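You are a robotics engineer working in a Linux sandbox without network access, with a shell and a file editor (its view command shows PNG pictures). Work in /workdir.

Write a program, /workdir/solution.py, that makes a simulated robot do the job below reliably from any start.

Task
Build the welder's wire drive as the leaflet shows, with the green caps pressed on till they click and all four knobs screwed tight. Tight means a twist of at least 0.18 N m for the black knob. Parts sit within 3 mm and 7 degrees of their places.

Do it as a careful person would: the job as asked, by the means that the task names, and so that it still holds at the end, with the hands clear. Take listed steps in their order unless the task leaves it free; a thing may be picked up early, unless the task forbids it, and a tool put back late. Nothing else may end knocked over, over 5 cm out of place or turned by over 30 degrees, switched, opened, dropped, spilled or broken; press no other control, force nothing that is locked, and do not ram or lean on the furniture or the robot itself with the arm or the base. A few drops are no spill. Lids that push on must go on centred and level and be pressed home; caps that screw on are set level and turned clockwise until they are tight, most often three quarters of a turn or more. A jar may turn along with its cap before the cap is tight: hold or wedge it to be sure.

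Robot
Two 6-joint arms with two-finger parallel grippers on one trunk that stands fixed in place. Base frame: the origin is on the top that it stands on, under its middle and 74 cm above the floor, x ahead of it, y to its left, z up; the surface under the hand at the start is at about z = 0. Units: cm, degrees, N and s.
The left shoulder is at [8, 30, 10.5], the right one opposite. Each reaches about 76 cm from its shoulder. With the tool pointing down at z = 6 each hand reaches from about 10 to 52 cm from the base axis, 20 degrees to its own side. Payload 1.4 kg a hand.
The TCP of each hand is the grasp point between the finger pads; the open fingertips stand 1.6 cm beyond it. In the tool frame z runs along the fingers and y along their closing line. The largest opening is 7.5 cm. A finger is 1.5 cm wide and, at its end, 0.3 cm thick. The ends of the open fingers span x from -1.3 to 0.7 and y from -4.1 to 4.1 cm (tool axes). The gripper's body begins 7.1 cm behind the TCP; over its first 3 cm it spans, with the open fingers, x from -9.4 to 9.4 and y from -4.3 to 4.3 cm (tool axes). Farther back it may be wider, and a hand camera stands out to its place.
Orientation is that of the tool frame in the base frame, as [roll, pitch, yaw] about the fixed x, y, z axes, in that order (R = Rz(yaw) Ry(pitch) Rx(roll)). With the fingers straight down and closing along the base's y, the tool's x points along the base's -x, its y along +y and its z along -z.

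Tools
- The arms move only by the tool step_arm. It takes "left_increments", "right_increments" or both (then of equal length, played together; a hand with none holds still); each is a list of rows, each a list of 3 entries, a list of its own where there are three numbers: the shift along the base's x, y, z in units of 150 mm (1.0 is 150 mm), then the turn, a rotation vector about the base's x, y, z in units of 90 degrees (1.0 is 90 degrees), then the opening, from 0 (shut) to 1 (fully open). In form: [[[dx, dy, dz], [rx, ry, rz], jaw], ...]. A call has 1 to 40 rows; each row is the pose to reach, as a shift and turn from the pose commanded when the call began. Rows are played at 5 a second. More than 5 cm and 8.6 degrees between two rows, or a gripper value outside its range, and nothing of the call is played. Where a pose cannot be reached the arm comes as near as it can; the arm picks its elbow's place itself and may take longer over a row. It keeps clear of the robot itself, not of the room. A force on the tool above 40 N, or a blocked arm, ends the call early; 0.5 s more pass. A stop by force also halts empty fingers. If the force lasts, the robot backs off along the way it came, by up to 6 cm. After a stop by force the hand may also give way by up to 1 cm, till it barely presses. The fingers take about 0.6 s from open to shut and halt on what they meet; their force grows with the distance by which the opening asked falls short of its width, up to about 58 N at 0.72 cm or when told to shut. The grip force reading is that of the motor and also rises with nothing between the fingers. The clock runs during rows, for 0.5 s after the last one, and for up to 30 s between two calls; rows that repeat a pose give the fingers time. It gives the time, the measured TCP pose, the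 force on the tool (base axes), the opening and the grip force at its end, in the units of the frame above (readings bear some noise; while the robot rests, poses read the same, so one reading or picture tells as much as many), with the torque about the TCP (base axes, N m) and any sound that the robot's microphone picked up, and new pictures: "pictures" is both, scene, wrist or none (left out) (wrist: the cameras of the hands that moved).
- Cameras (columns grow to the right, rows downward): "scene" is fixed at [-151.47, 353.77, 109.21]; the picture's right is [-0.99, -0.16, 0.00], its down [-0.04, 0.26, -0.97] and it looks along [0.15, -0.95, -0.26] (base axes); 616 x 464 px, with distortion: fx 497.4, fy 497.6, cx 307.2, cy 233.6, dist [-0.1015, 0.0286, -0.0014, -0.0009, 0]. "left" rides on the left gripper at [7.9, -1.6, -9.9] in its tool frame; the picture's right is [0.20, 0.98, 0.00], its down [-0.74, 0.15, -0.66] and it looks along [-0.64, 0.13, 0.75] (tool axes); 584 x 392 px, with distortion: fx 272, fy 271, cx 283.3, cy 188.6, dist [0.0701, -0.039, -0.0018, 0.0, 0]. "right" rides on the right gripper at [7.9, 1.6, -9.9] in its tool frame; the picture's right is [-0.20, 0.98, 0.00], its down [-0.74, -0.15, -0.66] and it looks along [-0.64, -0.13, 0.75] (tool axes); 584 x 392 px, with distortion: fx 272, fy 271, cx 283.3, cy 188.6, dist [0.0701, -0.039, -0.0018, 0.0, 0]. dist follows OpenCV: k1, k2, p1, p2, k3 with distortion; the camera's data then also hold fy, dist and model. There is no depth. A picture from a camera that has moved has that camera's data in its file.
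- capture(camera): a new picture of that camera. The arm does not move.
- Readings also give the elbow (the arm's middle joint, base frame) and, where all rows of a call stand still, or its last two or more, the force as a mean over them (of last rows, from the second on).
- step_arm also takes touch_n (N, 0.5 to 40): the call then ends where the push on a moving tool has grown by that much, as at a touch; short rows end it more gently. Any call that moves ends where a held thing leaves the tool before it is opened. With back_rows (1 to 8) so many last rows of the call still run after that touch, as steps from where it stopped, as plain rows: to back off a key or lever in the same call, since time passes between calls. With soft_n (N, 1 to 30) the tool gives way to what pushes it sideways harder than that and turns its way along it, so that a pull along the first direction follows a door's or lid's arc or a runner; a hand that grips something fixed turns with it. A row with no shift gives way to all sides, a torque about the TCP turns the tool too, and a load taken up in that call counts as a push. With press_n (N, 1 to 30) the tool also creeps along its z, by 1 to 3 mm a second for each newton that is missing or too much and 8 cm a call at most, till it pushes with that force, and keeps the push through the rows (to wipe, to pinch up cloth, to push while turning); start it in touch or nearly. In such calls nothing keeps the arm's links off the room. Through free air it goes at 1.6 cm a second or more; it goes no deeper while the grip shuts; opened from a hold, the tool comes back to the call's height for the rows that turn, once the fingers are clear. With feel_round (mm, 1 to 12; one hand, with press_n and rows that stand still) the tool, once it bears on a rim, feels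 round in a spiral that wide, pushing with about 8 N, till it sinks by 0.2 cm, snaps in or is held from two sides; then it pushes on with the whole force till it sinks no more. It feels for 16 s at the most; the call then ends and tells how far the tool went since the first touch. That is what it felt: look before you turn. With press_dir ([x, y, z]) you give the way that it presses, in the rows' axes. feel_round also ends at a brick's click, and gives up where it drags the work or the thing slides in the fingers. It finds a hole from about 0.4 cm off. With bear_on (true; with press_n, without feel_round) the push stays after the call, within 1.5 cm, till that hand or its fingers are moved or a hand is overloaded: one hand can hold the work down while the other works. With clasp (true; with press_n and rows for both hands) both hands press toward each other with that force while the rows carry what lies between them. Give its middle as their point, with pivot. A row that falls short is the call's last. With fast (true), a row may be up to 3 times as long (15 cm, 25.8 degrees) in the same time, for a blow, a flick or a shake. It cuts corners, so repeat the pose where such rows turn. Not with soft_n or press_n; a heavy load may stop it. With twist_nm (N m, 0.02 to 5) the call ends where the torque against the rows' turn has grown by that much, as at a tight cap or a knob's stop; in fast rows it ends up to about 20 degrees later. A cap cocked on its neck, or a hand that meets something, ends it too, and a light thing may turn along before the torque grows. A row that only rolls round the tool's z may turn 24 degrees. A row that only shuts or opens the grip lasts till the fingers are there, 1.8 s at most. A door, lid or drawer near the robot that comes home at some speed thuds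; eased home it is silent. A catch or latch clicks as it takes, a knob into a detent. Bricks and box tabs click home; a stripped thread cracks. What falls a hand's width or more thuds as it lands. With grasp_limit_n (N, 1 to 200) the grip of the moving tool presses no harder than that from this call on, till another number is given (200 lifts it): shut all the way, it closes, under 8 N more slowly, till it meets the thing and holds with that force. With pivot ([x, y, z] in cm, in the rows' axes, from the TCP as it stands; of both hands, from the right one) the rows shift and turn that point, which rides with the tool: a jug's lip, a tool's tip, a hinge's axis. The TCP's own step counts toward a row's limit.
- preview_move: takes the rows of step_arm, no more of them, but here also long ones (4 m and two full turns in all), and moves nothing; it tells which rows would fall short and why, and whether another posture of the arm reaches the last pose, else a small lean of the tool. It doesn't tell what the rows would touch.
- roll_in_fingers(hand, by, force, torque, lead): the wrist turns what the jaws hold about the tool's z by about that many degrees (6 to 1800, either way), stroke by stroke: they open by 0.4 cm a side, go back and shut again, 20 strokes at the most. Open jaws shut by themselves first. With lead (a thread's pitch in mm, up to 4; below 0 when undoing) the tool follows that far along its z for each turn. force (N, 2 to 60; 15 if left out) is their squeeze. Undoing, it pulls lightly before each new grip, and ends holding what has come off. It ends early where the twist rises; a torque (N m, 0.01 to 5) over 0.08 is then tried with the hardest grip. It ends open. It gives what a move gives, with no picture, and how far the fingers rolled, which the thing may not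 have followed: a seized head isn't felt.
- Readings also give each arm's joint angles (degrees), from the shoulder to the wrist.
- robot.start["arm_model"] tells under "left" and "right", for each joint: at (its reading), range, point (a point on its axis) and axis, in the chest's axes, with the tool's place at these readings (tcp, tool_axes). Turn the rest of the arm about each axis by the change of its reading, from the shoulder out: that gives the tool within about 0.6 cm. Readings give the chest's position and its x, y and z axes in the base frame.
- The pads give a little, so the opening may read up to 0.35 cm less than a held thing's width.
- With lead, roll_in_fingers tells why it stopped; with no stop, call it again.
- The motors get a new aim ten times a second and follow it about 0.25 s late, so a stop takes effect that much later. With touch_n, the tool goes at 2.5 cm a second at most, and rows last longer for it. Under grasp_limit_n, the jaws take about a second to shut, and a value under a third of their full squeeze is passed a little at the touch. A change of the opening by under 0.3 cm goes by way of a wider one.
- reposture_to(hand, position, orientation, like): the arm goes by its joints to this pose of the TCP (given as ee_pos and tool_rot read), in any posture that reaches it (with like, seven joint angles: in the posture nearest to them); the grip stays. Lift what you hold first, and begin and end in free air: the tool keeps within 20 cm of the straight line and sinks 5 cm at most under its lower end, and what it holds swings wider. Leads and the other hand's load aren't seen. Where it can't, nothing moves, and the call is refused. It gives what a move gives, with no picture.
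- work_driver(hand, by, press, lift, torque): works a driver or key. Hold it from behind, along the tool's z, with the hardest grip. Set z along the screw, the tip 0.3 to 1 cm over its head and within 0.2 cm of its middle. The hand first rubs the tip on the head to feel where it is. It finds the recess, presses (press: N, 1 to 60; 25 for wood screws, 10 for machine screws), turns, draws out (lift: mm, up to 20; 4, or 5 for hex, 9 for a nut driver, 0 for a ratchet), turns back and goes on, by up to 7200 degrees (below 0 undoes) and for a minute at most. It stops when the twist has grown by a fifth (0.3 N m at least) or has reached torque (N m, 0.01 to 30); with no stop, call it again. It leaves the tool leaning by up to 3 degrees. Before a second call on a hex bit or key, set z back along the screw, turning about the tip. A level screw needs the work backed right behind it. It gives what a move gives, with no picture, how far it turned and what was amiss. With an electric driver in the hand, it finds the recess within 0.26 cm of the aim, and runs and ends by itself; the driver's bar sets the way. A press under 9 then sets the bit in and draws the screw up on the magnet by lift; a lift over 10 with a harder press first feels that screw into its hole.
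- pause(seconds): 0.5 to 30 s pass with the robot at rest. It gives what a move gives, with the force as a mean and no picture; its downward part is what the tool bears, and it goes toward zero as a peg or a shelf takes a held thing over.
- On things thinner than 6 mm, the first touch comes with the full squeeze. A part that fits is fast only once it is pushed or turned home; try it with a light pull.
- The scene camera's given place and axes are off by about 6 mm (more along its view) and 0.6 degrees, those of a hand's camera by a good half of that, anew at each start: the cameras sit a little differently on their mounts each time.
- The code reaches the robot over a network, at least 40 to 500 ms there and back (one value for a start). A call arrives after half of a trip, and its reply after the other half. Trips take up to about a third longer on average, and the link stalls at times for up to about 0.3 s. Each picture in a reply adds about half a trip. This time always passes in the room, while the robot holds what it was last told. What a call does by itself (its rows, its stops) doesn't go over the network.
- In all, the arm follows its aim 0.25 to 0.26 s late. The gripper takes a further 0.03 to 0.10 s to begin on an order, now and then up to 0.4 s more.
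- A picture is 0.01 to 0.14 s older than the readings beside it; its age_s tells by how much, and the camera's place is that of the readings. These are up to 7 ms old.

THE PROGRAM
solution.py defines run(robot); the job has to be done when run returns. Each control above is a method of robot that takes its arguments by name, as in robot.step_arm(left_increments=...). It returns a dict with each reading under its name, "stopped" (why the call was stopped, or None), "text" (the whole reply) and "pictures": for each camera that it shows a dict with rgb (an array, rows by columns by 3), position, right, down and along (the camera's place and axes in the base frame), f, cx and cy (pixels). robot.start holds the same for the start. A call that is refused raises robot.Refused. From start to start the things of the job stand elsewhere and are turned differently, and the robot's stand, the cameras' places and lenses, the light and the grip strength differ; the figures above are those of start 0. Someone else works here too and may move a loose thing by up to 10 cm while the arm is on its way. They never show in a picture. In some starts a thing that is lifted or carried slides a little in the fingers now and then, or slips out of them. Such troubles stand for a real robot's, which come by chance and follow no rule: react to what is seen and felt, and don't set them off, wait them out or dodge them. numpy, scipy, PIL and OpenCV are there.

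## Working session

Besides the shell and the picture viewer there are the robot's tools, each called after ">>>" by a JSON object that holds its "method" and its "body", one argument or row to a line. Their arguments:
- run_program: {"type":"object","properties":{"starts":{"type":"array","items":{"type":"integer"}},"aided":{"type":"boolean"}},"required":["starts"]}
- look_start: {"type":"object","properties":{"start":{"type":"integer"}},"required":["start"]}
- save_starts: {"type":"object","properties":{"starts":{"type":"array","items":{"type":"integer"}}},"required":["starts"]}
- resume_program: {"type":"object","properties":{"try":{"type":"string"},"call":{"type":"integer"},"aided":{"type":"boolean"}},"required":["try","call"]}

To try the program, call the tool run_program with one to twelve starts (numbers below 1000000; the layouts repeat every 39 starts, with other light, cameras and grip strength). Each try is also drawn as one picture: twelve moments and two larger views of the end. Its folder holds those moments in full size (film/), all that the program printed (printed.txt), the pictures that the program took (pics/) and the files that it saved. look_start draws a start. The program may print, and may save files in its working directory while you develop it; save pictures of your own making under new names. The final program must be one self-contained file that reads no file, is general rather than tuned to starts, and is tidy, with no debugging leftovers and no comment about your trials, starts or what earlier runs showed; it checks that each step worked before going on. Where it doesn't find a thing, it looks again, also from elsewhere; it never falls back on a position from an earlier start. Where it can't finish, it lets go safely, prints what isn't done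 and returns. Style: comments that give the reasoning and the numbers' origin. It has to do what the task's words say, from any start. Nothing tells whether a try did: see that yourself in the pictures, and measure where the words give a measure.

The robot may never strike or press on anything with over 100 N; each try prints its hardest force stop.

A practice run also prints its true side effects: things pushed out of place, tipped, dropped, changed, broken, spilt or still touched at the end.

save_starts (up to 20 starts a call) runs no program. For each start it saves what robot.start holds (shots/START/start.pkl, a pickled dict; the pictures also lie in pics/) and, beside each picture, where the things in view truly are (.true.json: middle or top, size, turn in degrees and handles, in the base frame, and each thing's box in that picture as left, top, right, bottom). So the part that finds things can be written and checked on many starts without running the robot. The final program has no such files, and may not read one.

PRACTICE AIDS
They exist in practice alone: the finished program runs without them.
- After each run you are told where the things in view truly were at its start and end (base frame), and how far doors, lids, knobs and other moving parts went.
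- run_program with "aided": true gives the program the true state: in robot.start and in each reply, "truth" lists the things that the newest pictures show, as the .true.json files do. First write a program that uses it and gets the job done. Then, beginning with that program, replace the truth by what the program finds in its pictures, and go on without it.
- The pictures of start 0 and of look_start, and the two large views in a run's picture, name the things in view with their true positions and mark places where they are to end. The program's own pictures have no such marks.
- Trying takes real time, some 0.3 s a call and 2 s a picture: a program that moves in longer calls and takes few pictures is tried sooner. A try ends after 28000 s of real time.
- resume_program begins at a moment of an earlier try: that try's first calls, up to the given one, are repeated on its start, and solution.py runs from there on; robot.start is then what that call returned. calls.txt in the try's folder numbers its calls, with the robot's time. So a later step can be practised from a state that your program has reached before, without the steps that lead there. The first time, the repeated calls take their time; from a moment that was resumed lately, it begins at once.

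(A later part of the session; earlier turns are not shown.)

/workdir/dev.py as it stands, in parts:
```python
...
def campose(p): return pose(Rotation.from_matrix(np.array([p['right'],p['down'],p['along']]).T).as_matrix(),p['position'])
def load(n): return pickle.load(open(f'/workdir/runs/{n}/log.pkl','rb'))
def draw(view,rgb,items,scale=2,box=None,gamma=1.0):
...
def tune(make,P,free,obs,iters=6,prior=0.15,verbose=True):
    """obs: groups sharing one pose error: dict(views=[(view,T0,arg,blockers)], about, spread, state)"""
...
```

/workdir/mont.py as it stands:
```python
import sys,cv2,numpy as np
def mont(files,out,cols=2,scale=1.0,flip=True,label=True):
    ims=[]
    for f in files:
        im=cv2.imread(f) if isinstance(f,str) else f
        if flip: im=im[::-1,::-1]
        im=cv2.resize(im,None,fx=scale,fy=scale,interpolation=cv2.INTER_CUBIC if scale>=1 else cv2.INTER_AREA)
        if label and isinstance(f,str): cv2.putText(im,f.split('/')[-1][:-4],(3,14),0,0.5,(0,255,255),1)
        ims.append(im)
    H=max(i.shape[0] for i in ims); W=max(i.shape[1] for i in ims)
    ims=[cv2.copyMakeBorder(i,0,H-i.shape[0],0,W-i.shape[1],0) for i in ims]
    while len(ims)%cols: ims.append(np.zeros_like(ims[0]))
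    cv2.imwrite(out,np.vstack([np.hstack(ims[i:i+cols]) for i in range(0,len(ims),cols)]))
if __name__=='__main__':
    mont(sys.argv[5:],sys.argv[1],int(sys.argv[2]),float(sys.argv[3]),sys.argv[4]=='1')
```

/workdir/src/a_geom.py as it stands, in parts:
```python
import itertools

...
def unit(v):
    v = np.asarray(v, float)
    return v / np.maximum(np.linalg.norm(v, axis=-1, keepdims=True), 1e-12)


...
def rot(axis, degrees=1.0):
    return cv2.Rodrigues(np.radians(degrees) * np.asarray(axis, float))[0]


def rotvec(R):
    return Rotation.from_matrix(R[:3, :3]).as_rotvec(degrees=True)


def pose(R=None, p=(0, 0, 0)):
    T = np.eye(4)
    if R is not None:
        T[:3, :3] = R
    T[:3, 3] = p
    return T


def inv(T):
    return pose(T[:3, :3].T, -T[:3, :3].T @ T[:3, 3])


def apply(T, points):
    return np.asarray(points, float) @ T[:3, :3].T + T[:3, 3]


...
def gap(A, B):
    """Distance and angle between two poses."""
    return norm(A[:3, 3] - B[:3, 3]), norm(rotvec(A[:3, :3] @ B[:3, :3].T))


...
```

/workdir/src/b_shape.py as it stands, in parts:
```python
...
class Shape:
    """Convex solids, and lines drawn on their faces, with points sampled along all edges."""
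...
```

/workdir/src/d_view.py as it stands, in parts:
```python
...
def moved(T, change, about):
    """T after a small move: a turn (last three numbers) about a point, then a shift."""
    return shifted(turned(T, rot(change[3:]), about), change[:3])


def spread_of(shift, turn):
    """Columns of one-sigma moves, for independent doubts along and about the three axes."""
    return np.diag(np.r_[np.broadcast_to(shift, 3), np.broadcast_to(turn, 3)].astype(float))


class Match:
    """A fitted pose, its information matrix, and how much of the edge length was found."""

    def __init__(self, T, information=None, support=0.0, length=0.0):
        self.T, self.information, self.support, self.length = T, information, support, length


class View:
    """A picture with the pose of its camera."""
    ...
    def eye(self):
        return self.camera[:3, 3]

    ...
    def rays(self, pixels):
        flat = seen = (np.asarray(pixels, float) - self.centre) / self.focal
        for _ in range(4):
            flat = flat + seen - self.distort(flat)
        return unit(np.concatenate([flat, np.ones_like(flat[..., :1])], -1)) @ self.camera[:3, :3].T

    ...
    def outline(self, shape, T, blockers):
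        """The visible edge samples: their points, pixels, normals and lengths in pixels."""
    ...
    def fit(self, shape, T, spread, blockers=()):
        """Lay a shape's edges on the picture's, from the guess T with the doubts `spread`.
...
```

View /workdir/pics/m.png

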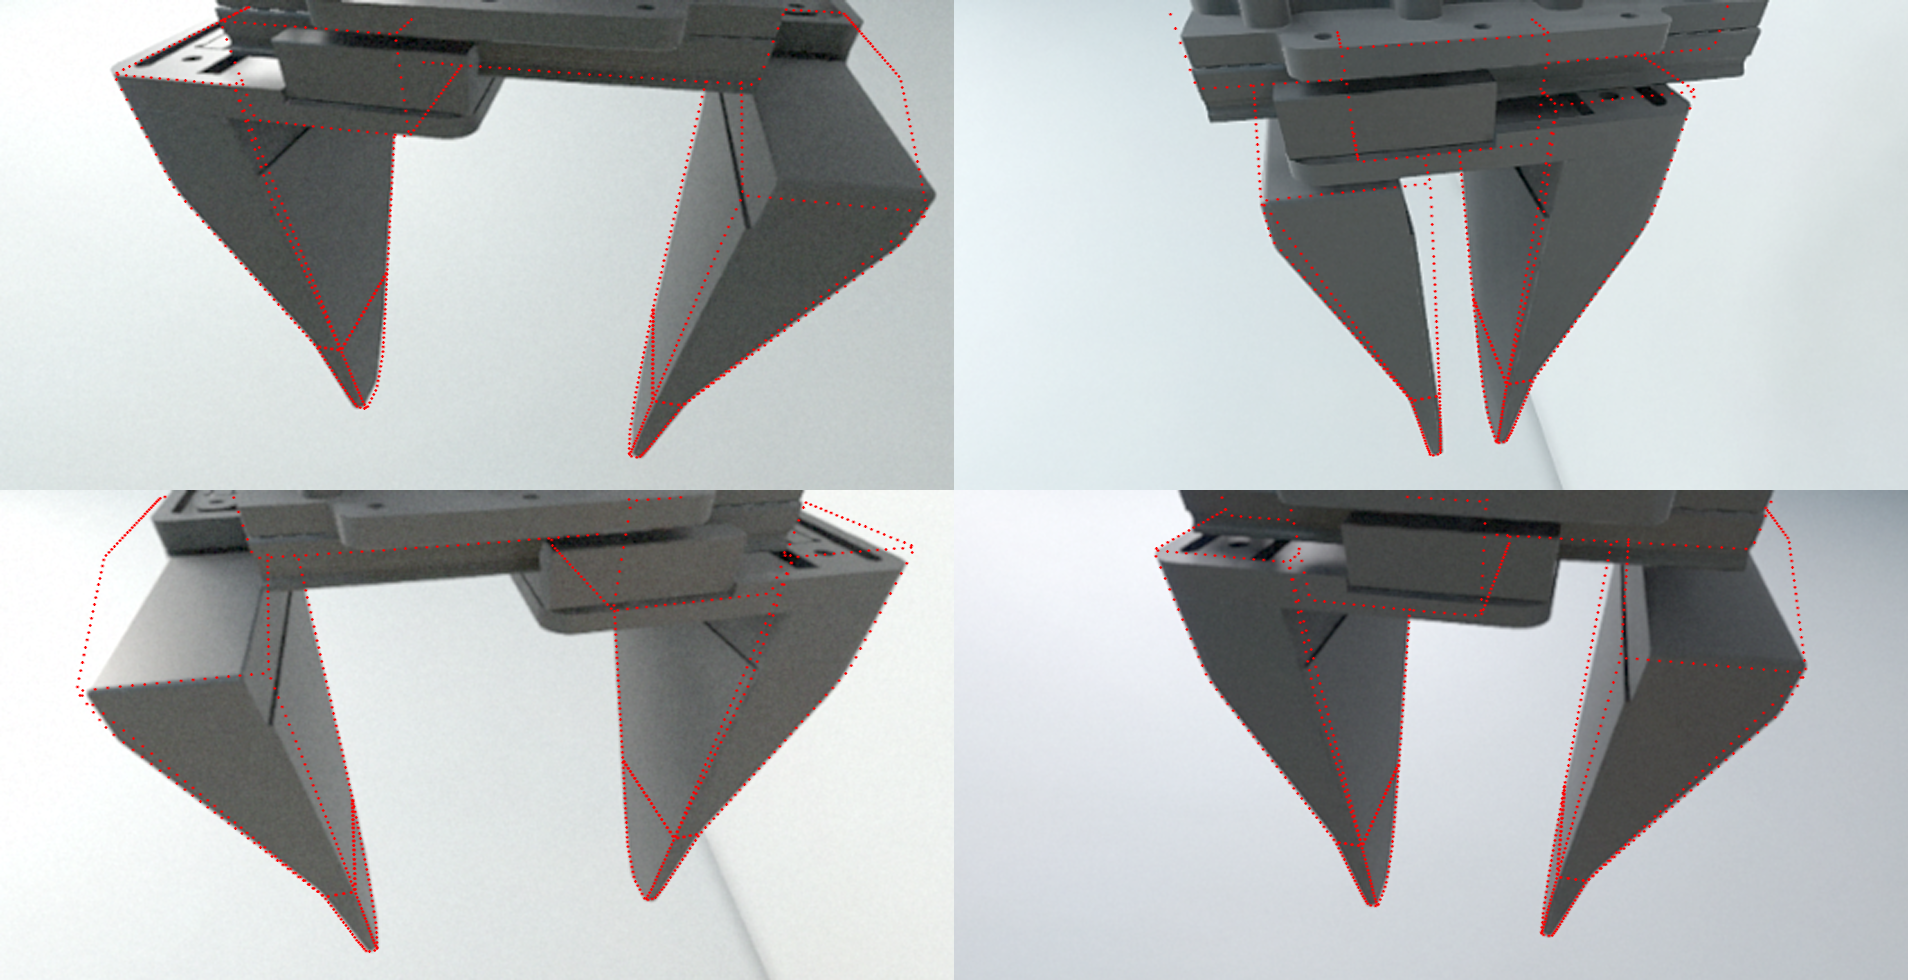

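```bash
cd /workdir; cat > t6.py <<'E'
from dev import *
from scipy.optimize import least_squares
P=dict(b0=-.5,f0=.35,t0=.28,z1=.7,b1=-1.1,f1=.6,t1=.4,z2=-1.3,b2=-2.4,f2=.62,t2=.7,
 z3=-3.8,b3=-4,i3=.3, ai3=.3, az3=-5.4,af3=.55,at3=2.5,az4=-6.3,af4=.5,at4=2.5,ax5=-2.4,az5=-6.3,ax6=-4.5,az6=-7.1,
 bz3=-5.0,bf3=.55,bt3=2.4,bz4=-7.1,bf4=.5,bt4=2.5,bi=.6,rx=-.9,rz=-7.6,ry=4.1,cy=2.7,cz=-6.5,cx=.3,cb=-1.5,sx=-5,sz=-7.1)
def make(P,w,m):
    S=[]
    for sg,n in ((1,'a'),(-1,'b')):
        tip=[box((P['b0'],P['f0']),(0,P['t0']),(1.6,)),box((P['b1'],P['f1']),(0,P['t1']),(P['z1'],)),box((P['b2'],P['f2']),(0,P['t2']),(P['z2'],))]
        root=[tip[2],[(P['b3'],P['ai3' if n=='a' else 'i3'],P['z3']),(P[n+'f3'],P[n+'t3'],P[n+'z3']),(-4.5,2.2,-5.3),(P[n+'f4'],P[n+'t4'],P[n+'z4']),(P[n+'f4'],P['bi'],P[n+'z4']),(-5,P[n+'t4'],P['az5' if n=='a' else 'bz4']),(-5,1.,-6.3)]]
        L=[np.vstack(tip),np.vstack(root)]
        L.append(box((-8,P['ax5']),(0,P['at4']),(P['az6'],-6.6)) if n=='a' else box((P['cb'],P['cx']),(-P['cy'],1),(-7.1,P['cz'])))
        S+=[(s+[0,w/2,0])*[1,sg,1] for s in L]
    S+=[box((P['sx'],P['rx']),(-P['ry'],P['ry']),(-9.5,P['rz']))]
    return [s*[1,m,1] for s in S]
if __name__=='__main__':
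    obs=[]
    for st in (0,8,18,7,23,5):
        log,shots,start=load(f'008_start{st}')
        for h,m in (('left',-1),('right',1)):
            g=[]
            for s in shots:
                if s['tag']=='fingers' and s['h']==h:
                    v=View(s['pic'],inv(s['T'])@campose(s['pic'])); I=v.rgb.mean(2)
                    mask=I<cv2.threshold(I.astype('uint8'),0,255,cv2.THRESH_OTSU)[0]
                    fg=cv2.erode(mask.astype('f'),np.ones((5,5))); bg=cv2.erode((~mask).astype('f'),np.ones((5,5))); G=lambda a:cv2.GaussianBlur(a,(0,0),6)
                    mid=((G(I*fg)+1e-4*I[mask].mean())/(G(fg)+1e-4)+(G(I*bg)+1e-4*I[~mask].mean())/(G(bg)+1e-4))/2
                    big=(cv2.resize(I-mid,None,fx=5,fy=5,interpolation=cv2.INTER_LINEAR)<0).astype('uint8')
                    c=max(cv2.findContours(big,cv2.RETR_EXTERNAL,cv2.CHAIN_APPROX_NONE)[0],key=cv2.contourArea)[:,0]; c=(c+.5)/5-.5
                    c=np.vstack([c[c[:,1]<372][::20],c[c[:,1]<200][::8]]); r=v.rays(c)@v.camera[:3,:3]
                    g.append((v,s['w'],m,r[:,:2]/r[:,2:]*272,s['pic']['rgb']))
            obs.append(g)
    K=list(P); x0=np.r_[[P[k] for k in K],np.zeros(6*len(obs))]; n=len(K); sp=np.array([.2]*3+[.25]*3)
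    def cam(v,e): return moved(v.camera,e*sp,v.eye)
    def res(x):
        Q=dict(zip(K,x)); out=[(x[:n]-x0[:n])/.15,x[n:]*2]
        for g,e in zip(obs,x[n:].reshape(-1,6)):
            for v,w,m,c,_ in g:
                C=inv(cam(v,e)); D=[]
                for s in make(Q,w,m):
                    p=apply(C,s); p=p[:,:2]/p[:,2:]*272; hl=p[cv2.convexHull(p.astype('f'),returnPoints=False)[:,0]]
                    t=unit(np.roll(hl,-1,0)-hl); N=np.c_[t[:,1],-t[:,0]]; D.append((c@N.T-np.sum(N*hl,1)).max(1))
                d=np.min(D,0); out.append(np.sign(d)*np.sqrt(2*np.log1p(d*d/2)))
        return np.concatenate(out)
    N=len(res(x0)); Sp=np.zeros((N,len(x0)),bool); Sp[:,:n]=1; Sp[:len(x0)]=np.eye(len(x0)); i=len(x0)
    for j,g in enumerate(obs): k=sum(len(o[3]) for o in g); Sp[i:i+k,n+6*j:n+6*j+6]=1; i+=k
    from scipy.optimize._numdiff import approx_derivative
    x=x0.copy()
    r=least_squares(res,x0,jac=lambda x:approx_derivative(res,x,'2-point',abs_step=1e-3,sparsity=Sp).toarray(),max_nfev=60); x=r.x
    print(np.median(abs(r.fun)),np.sqrt(np.mean(r.fun**2))); Q=dict(zip(K,x)); print({k:round(float(v),2) for k,v in Q.items()}); E=x[n:].reshape(-1,6)*sp; print(E,E.mean(0),E.std(0))
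    pickle.dump(Q,open('P_finger.pkl','wb')); ims=[]
    for j,i in ((0,0),(1,2),(3,0),(6,1)):
        v,w,m,c,rgb=obs[j][i]; v.camera=cam(v,x[n:].reshape(-1,6)[j]); S=Shape(make(Q,w,m),step=.12); S.sharp[:]=False
        ims.append(draw(v,rgb,[(S,np.eye(4),(),(0,0,255))],1.8,(30,120,560,392),.6))
    mont(ims,'pics/m.png',2,1,False)
E
time python t6.py
```

```text
0.25695306668777307 0.9280745515786301
{'b0': -0.33, 'f0': 0.73, 't0': 0.26, 'z1': 0.44, 'b1': -1.43, 'f1': 0.72, 't1': 0.48, 'z2': -0.95, 'b2': -2.36, 'f2': 0.7, 't2': 0.71, 'z3': -4.54, 'b3': -6.24, 'i3': 0.35, 'ai3': 0.35, 'az3': -5.3, 'af3': 0.71, 'at3': 2.51, 'az4': -6.03, 'af4': 0.72, 'at4': 2.49, 'ax5': -2.68, 'az5': -6.03, 'ax6': -4.5, 'az6': -6.6, 'bz3': -4.8, 'bf3': 0.68, 'bt3': 2.33, 'bz4': -6.73, 'bf4': 0.46, 'bt4': 2.52, 'bi': 0.43, 'rx': 0.33, 'rz': -7.02, 'ry': 3.61, 'cy': 3.53, 'cz': -6.26, 'cx': 0.74, 'cb': -1.69, 'sx': -5.0, 'sz': -7.1}
[[ 0.11 -0.1   0.22 -0.36 -0.06  0.  ]
 [-0.3   0.25  0.07 -0.04 -0.21  0.01]
 [ 0.   -0.12 -0.45  0.29 -0.18 -0.33]
 [ 0.08  0.35  0.18  0.09 -0.23  0.  ]
 [ 0.21 -0.08  0.45  0.01  0.42  0.19]
 [ 0.33 -0.1  -0.27 -0.09 -0.13 -0.42]
 [ 0.    0.26  0.47 -0.21  0.2   0.23]
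 [-0.21 -0.19  0.4   0.54 -0.32 -0.09]
 [-0.01  0.14  0.66  0.06  0.05 -0.04]
 [-0.56 -0.22  0.58  0.14  0.05  0.02]
 [-0.08  0.06  0.37 -0.31  0.01  0.07]
 [ 0.63  0.05 -0.17  0.3   0.18 -0.08]] [ 0.02  0.02  0.21  0.03 -0.02 -0.04] [0.29 0.18 0.34 0.25 0.2  0.18]
real	0m33.651s
user	0m32.610s
sys	0m0.607s
```

View /workdir/pics/m.png

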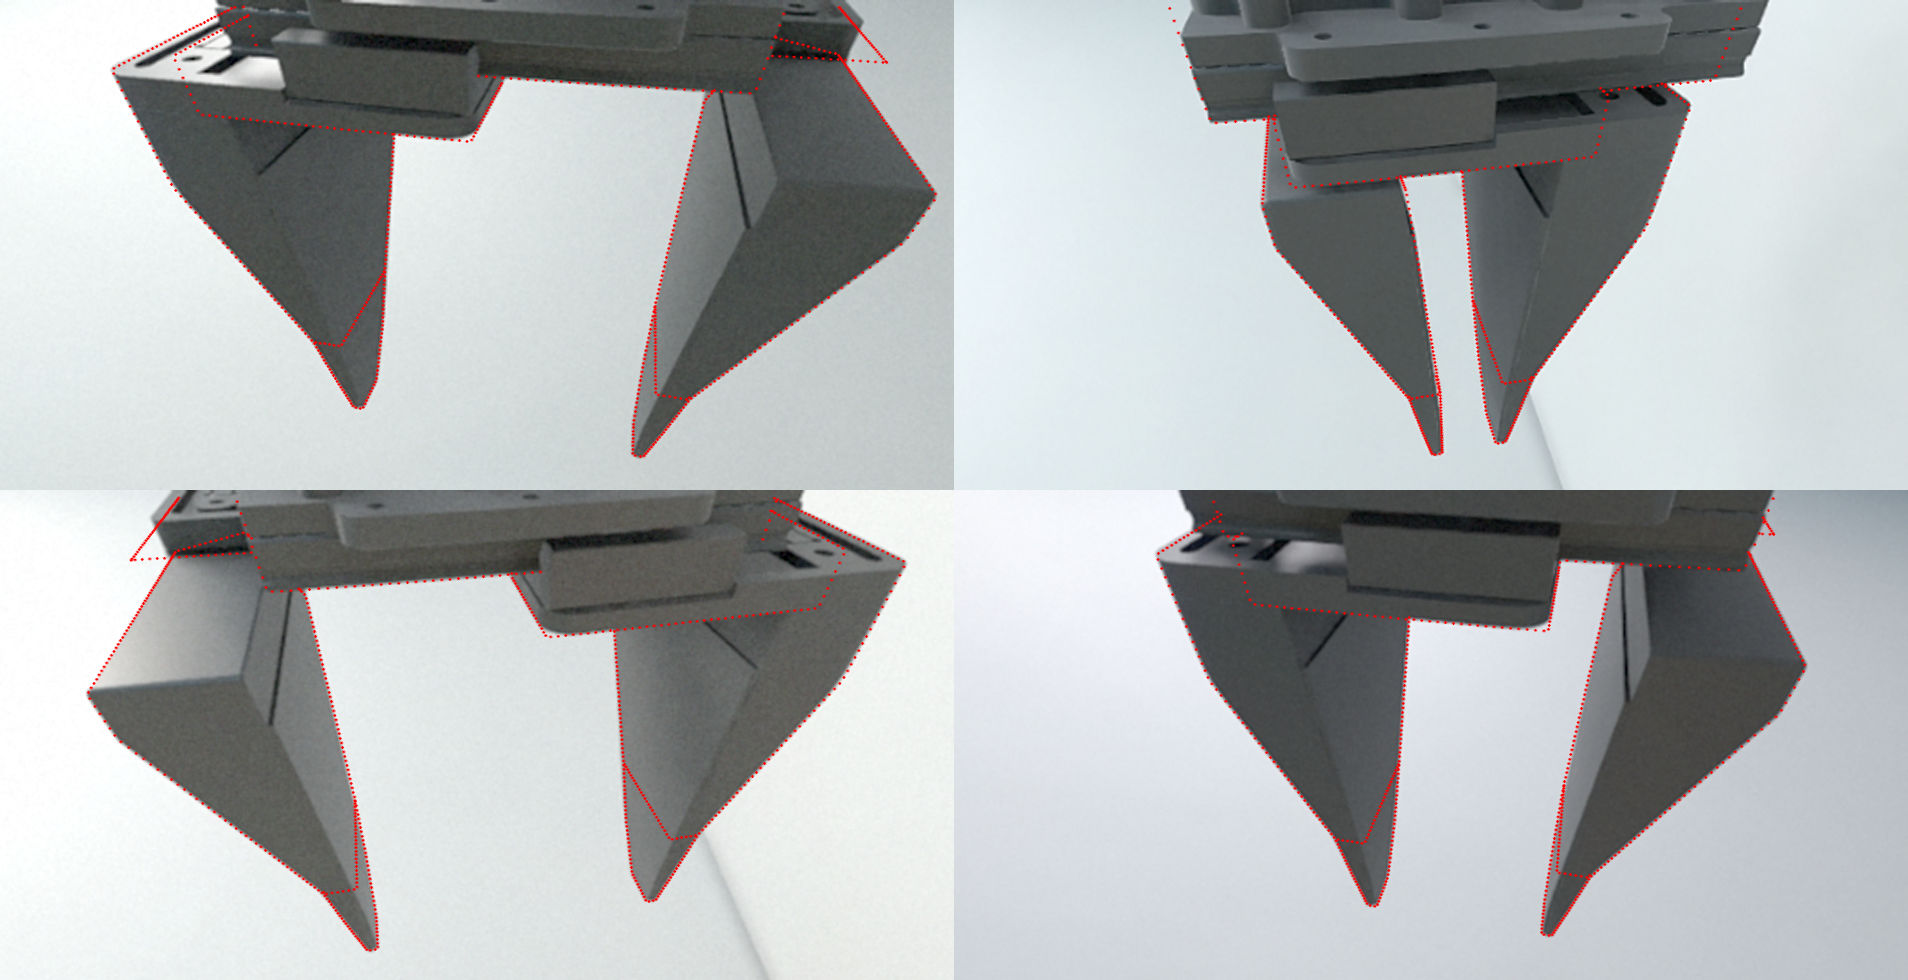

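```bash
cd /workdir; cat > src/c_models.py <<'E'


# ----------------------------------------------------------------------------
# The gripper, measured from its outline in the hand cameras. The left one mirrors the right.
# ----------------------------------------------------------------------------
TIP = 1.6
BLADE = np.vstack([box((-0.33, 0.73), (0, 0.26), [TIP]), box((-1.43, 0.72), (0, 0.48), [0.44]),
                   box((-2.36, 0.7), (0, 0.71), [-0.95])])
HEEL = np.vstack([BLADE[-4:], (-6.24, 0.35, -4.54), (-4.5, 2.2, -5.3), (-5, 1, -6.3)])
FINGERS = {
    1: [BLADE, np.vstack([HEEL, (0.71, 2.51, -5.3), (0.72, 2.49, -6.03), (0.72, 0.43, -6.03), (-5, 2.49, -6.03)]),
        box((-8, -2.7), (0, 2.5), (-7.6, -6.6))],
    -1: [BLADE, np.vstack([HEEL, (0.68, 2.33, -4.8), (0.46, 2.52, -6.73), (0.46, 0.43, -6.73), (-5, 2.52, -6.73)]),
         box((-1.69, 0.74), (-3.53, 1), (-7.1, -6.26))]}
RAIL = box((-8, 0.33), (-3.61, 3.61), (-9.5, -7.02))


@functools.lru_cache(maxsize=None)
def gripper(width, mirror):
    """The fingers at an opening, with their rail. Black on black, they show only in outline."""
    solids = [(solid + width / 2 * Y) * [1, side, 1] for side in FINGERS for solid in FINGERS[side]]
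    shape = Shape([solid * [1, mirror, 1] for solid in solids + [RAIL]], step=0.3)
    shape.sharp[:] = False
    return shape
E
sed -i 's/^import itertools/import functools\nimport itertools/' src/a_geom.py
python - <<'E'
s=open('/workdir/src/d_view.py').read()
a=s.index('def spread_of'); b=s.index('class Match')
s=s[:a]+'''def spread_of(shift, turn, arm=(0, 0, 0)):
    """Columns of one-sigma moves: shifts, and turns about a point that lies `arm` behind the thing."""
    spread = np.eye(6)
    spread[:3, 3:] = np.radians(np.cross(np.eye(3), arm).T)
    return spread * np.r_[np.broadcast_to(shift, 3), np.broadcast_to(turn, 3)]


'''+s[b:]
open('/workdir/src/d_view.py','w').write(s)
E
cat >> dev.py <<'E'
MIR={'left':-1,'right':1}
def mount_of(shots,h):
    R=[]
    for s in [s for s in shots if s['h']==h][:6]:
        v=View(s['pic'],inv(s['T'])@campose(s['pic'])); G=gripper(round(s['w'],2),MIR[h]); M=v.fit(G,np.eye(4),spread_of(.3,.2,G.middle-v.eye)); R.append((M.support,inv(M.T)@v.camera))
    return max(R,key=lambda r:r[0])[1],R
def fing(s,v,mount,g=.08): return (gripper(round(s['w'],1),MIR[s['h']]),v.camera@inv(mount),g)
E
cat > t7.py <<'E'
from dev import *
import dev
P=dict(px0=-7.95,px1=7.95,py=10.5,bev=.15,th=.8,tx=4.75,ty=3.62,ta=1.61,tb=1.17,th1=.2,th2=.45,gx=-.51,gy=8.06,ga=.91,gb=1.37,gh1=.4,gh2=.65,mb=1.07,w=.28,vx=4.02,vy=8.3,vh=3.5,vs=2.4,dx=-2.46,dy=3.63,dh=3.45,ds=2.4,nx=-4.99,nh=2.2,r=.5,rt=.4,sd=2.7,sa=31.,sl=.4,so=.87,sh1=.2,sh2=.45)
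def wall(half,inner,w,h1,h2): return np.vstack([box((-half,half),(inner,),(0,h1)),box((-half,half),(inner+w,),(0,h2))])
def frame(x,y,a,b,w,h1,h2): return [apply(pose(rot(Z,t),(x,y,0)),wall(*((a,b-w) if t%180==0 else (b,a-w)),w,h1,h2)) for t in (0,90,180,270)]
def make(P,arg=None):
    g=type('g',(),P); S=[box((g.px0,g.px1),(-g.py,g.py),(-g.th,-g.bev)),rod(g.r,0,g.nh,(g.nx,0,0))]+frame(g.gx,0,g.ga,g.mb,g.w,g.gh1,g.gh2)
    H=[rod(g.r,0,g.vs,(g.vx,g.vy,0)),rod(g.rt,g.vs,g.vh,(g.vx,g.vy,0)),rod(g.r,0,g.ds,(g.dx,g.dy,0)),rod(g.rt,g.ds,g.dh,(g.dx,g.dy,0))]+frame(g.gx,g.gy,g.ga,g.gb,g.w,g.gh1,g.gh2)+frame(g.tx,g.ty,g.ta,g.tb,g.w,g.th1,g.th2)
    A=pose(rot(Z,-90-g.sa*10),(g.vx,g.vy,0))@pose(None,(g.sd,0,0)); H+=[apply(A@pose(rot(Z,t)),wall(g.sl,g.so,g.w,g.sh1,g.sh2)) for t in (0,180)]
    return Shape(S+H+[h*[1,-1,1] for h in H],step=.4)
P['sa']=3.3
if __name__=='__main__':
    S=make(P); print(len(S.points),len(S.planes)); obs=[]; t0=time.time()
    for st in (0,8,18,7,23,5):
        log,shots,start=load(f'008_start{st}'); by=[t['centre'][1] for s in shots for t in s['truth'] if t['name']=='wire drive body'][0]; B=pose(None,(31.75,by,6.35))
        for h in MIR:
            mt,R=mount_of(shots,h); print(st,h,[(round(r[0],2),round(gap(r[1],mt)[0],2)) for r in R],end=' ')
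            out=[]
            for s in shots:
                if s['h']==h and s['tag'] in('body','rep'):
                    v=View(s['pic'],s['T']@mt); bl=[fing(s,v,mt)]; ab=apply(B,S.middle); sp=spread_of(.6,2.5,ab-s['T'][:3,3]); M=v.fit(S,B,sp,bl)
                    out.append(round(M.support,2))
                    obs.append(dict(views=[(v,B,0,bl)],about=ab,spread=sp,state=np.linalg.solve(sp,np.r_[apply(M.T,S.middle)-ab,rotvec(M.T)]),s=s,sup=M.support,st=st,mt=mt))
                    if s['tag']=='rep' or len(obs)%2: obs.pop()
            print(out)
    print(time.time()-t0)
    good=[o for o in obs if o['sup']>.15]
    tune(make,P,[k for k in P if k not in('dx','py')],good,14); pickle.dump(P,open('P_body.pkl','wb')); S=make(P)
    ims=[draw(o['views'][0][0],o['s']['pic']['rgb'],[(S,moved(o['views'][0][1],o['spread']@o['state'],o['about']),o['views'][0][3],(0,0,255))],1.6,(80,0,500,300)) for o in obs[::9]]
    mont(ims,'pics/m.png',3,1,False)
E
time python t7.py
```

```text
1920 294
0 left [(0.63, 0.02), (0.65, 0.04), (0.65, 0.0), (0.62, 0.03), (0.6, 0.04), (0.62, 0.02)] [0.47, 0.47, 0.47, 0.47, 0.5, 0.42, 0.46, 0.51, 0.45, 0.46, 0.48, 0.51, 0.45, 0.48, 0.45, 0.48, 0.46, 0.45, 0.46, 0.45, 0.46, 0.46, 0.45, 0.46, 0.45, 0.46, 0.45, 0.46, 0.45, 0.45, 0.45, 0.44]
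0 right [(0.64, 0.03), (0.65, 0.0), (0.65, 0.03), (0.57, 0.02), (0.57, 0.02), (0.57, 0.02)] [0.53, 0.52, 0.52, 0.52, 0.52, 0.52, 0.5, 0.53, 0.51, 0.48, 0.47, 0.49, 0.49, 0.49, 0.49, 0.43]
8 left [(0.6, 0.02), (0.61, 0.04), (0.62, 0.0), (0.61, 0.0), (0.61, 0.01), (0.62, 0.01)] [0.49, 0.44, 0.48, 0.45, 0.43, 0.43, 0.47, 0.49, 0.46, 0.45, 0.41, 0.5, 0.51, 0.45, 0.51, 0.48]
8 right [(0.65, 0.0), (0.64, 0.05), (0.64, 0.01), (0.64, 0.0), (0.64, 0.01), (0.65, 0.01)] [0.5, 0.28, 0.38, 0.39, 0.44, 0.51, 0.51, 0.5, 0.37, 0.37, 0.34, 0.4, 0.5, 0.51, 0.51, 0.51]
18 left [(0.65, 0.04), (0.66, 0.03), (0.66, 0.0), (0.6, 0.03), (0.59, 0.02), (0.6, 0.02)] []
18 right [(0.59, 0.05), (0.61, 0.0), (0.57, 0.04), (0.56, 0.05), (0.56, 0.06), (0.56, 0.06)] [0.48, 0.47, 0.49, 0.48, 0.45, 0.46, 0.44, 0.45, 0.46, 0.39, 0.48, 0.49, 0.5, 0.42, 0.48, 0.45, 0.46, 0.45, 0.45, 0.45, 0.44, 0.45, 0.46, 0.45, 0.45, 0.45, 0.44, 0.45, 0.46, 0.45, 0.46, 0.44]
7 left [(0.64, 0.06), (0.65, 0.0), (0.62, 0.02), (0.62, 0.02), (0.62, 0.02), (0.62, 0.02)] [0.44, 0.52, 0.35, 0.42, 0.26, 0.32, 0.4, 0.42, 0.38, 0.48, 0.44, 0.39, 0.11, 0.35, 0.5, 0.37]
7 right [(0.66, 0.03), (0.69, 0.0), (0.68, 0.02), (0.67, 0.02), (0.67, 0.02), (0.67, 0.02)] [0.47, 0.5, 0.51, 0.51, 0.52, 0.52, 0.51, 0.51, 0.51, 0.51, 0.52, 0.44, 0.44, 0.43, 0.44, 0.43]
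23 left [(0.64, 0.02), (0.57, 0.07), (0.55, 0.1), (0.56, 0.09), (0.56, 0.07), (0.64, 0.0)] []
23 right [(0.61, 0.05), (0.64, 0.0), (0.6, 0.04), (0.6, 0.04), (0.6, 0.04), (0.6, 0.05)] [0.46, 0.48, 0.45, 0.48, 0.47, 0.43, 0.43, 0.48, 0.41, 0.49, 0.47, 0.46, 0.41, 0.47, 0.57, 0.43, 0.44, 0.45, 0.48, 0.44, 0.46, 0.45, 0.43, 0.44, 0.45, 0.45, 0.44, 0.44, 0.46, 0.45, 0.45, 0.44]
5 left [(0.66, 0.02), (0.66, 0.03), (0.68, 0.01), (0.69, 0.0), (0.68, 0.01), (0.68, 0.01)] []
5 right [(0.64, 0.02), (0.63, 0.04), (0.64, 0.0), (0.65, 0.0), (0.64, 0.0), (0.65, 0.01)] [0.51, 0.51, 0.5, 0.48, 0.5, 0.48, 0.45, 0.49, 0.48, 0.44, 0.48, 0.5, 0.51, 0.48, 0.49, 0.48, 0.44, 0.45, 0.46, 0.45, 0.45, 0.45, 0.46, 0.45, 0.46, 0.45, 0.45, 0.45, 0.44, 0.45, 0.45, 0.45]
32.513296604156494
support nan px0=-7.950(0.15) px1=7.950(0.15) bev=0.150(0.15) th=0.800(0.15) tx=4.750(0.15) ty=3.620(0.15) ta=1.610(0.15) tb=1.170(0.15) th1=0.200(0.15) th2=0.450(0.15) gx=-0.510(0.15) gy=8.060(0.15) ga=0.910(0.15) gb=1.370(0.15) gh1=0.400(0.15) gh2=0.650(0.15) mb=1.070(0.15) w=0.280(0.15) vx=4.020(0.15) vy=8.300(0.15) vh=3.500(0.15) vs=2.400(0.15) dy=3.630(0.15) dh=3.450(0.15) ds=2.400(0.15) nx=-4.990(0.15) nh=2.200(0.15) r=0.500(0.15) rt=0.400(0.15) sd=2.700(0.15) sa=3.300(0.15) sl=0.400(0.15) so=0.870(0.15) sh1=0.200(0.15) sh2=0.450(0.15)
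numpy/_core/fromnumeric.py:3860: RuntimeWarning: Mean of empty slice.
  return _methods._mean(a, axis=axis, dtype=dtype,
numpy/_core/_methods.py:144: RuntimeWarning: invalid value encountered in scalar divide
  ret = ret.dtype.type(ret / rcount)
Traceback (most recent call last):
  File "/workdir/t7.py", line 30, in <module>
    mont(ims,'pics/m.png',3,1,False)
    ~~~~^^^^^^^^^^^^^^^^^^^^^^^^^^^^
  File "/workdir/mont.py", line 10, in mont
    H=max(i.shape[0] for i in ims); W=max(i.shape[1] for i in ims)
ValueError: max() iterable argument is empty

real	0m32.929s
user	0m31.649s
sys	0m1.277s
```

View /workdir/pics/m.png

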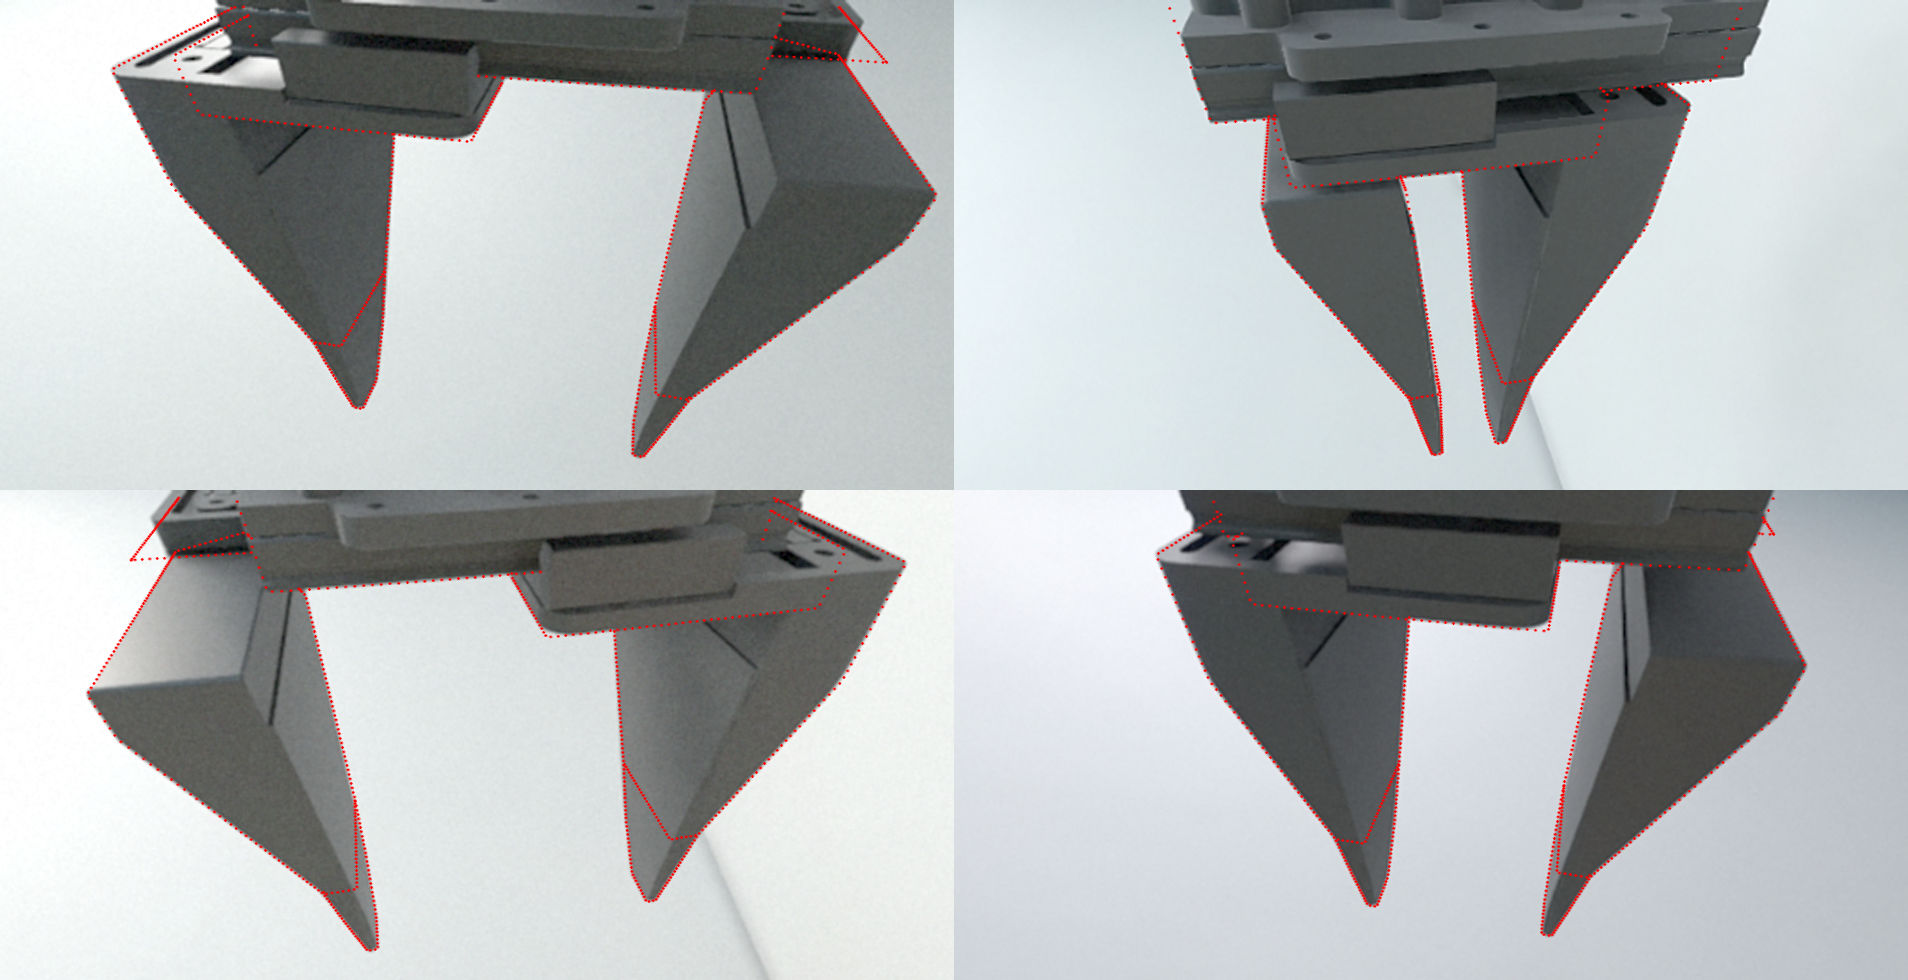

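```bash
cd /workdir; sed -i "s/if s\['h'\]==h and s\['tag'\] in('body','rep'):/if s['h']==h and s['tag']=='body' and not (h=='right' and st in (0,8,7)):/; /obs.pop()/d; s/; print(st,h,\[(round.*//; s/            print(out)/            pass/" t7.py; sed -i 's/obs\[::9\]/obs[::11]/' t7.py; time python t7.py
```

```text
1920 294
14.326632738113403
support 0.446 px0=-7.994(0.00) px1=7.964(0.00) bev=0.094(0.00) th=0.784(0.00) tx=4.689(0.00) ty=3.610(0.00) ta=1.684(0.00) tb=1.164(0.00) th1=0.262(0.00) th2=0.470(0.00) gx=-0.551(0.00) gy=8.038(0.00) ga=0.955(0.00) gb=1.351(0.00) gh1=0.555(0.00) gh2=0.721(0.00) mb=1.053(0.00) w=0.256(0.00) vx=3.966(0.00) vy=8.248(0.00) vh=3.655(0.01) vs=2.560(0.01) dy=3.618(0.00) dh=3.646(0.01) ds=2.550(0.01) nx=-4.994(0.00) nh=2.208(0.01) r=0.482(0.00) rt=0.367(0.00) sd=2.631(0.00) sa=3.269(0.01) sl=-0.003(0.00) so=0.920(0.01) sh1=0.287(0.05) sh2=0.576(0.05)
real	0m37.137s
user	0m36.187s
sys	0m0.952s
```

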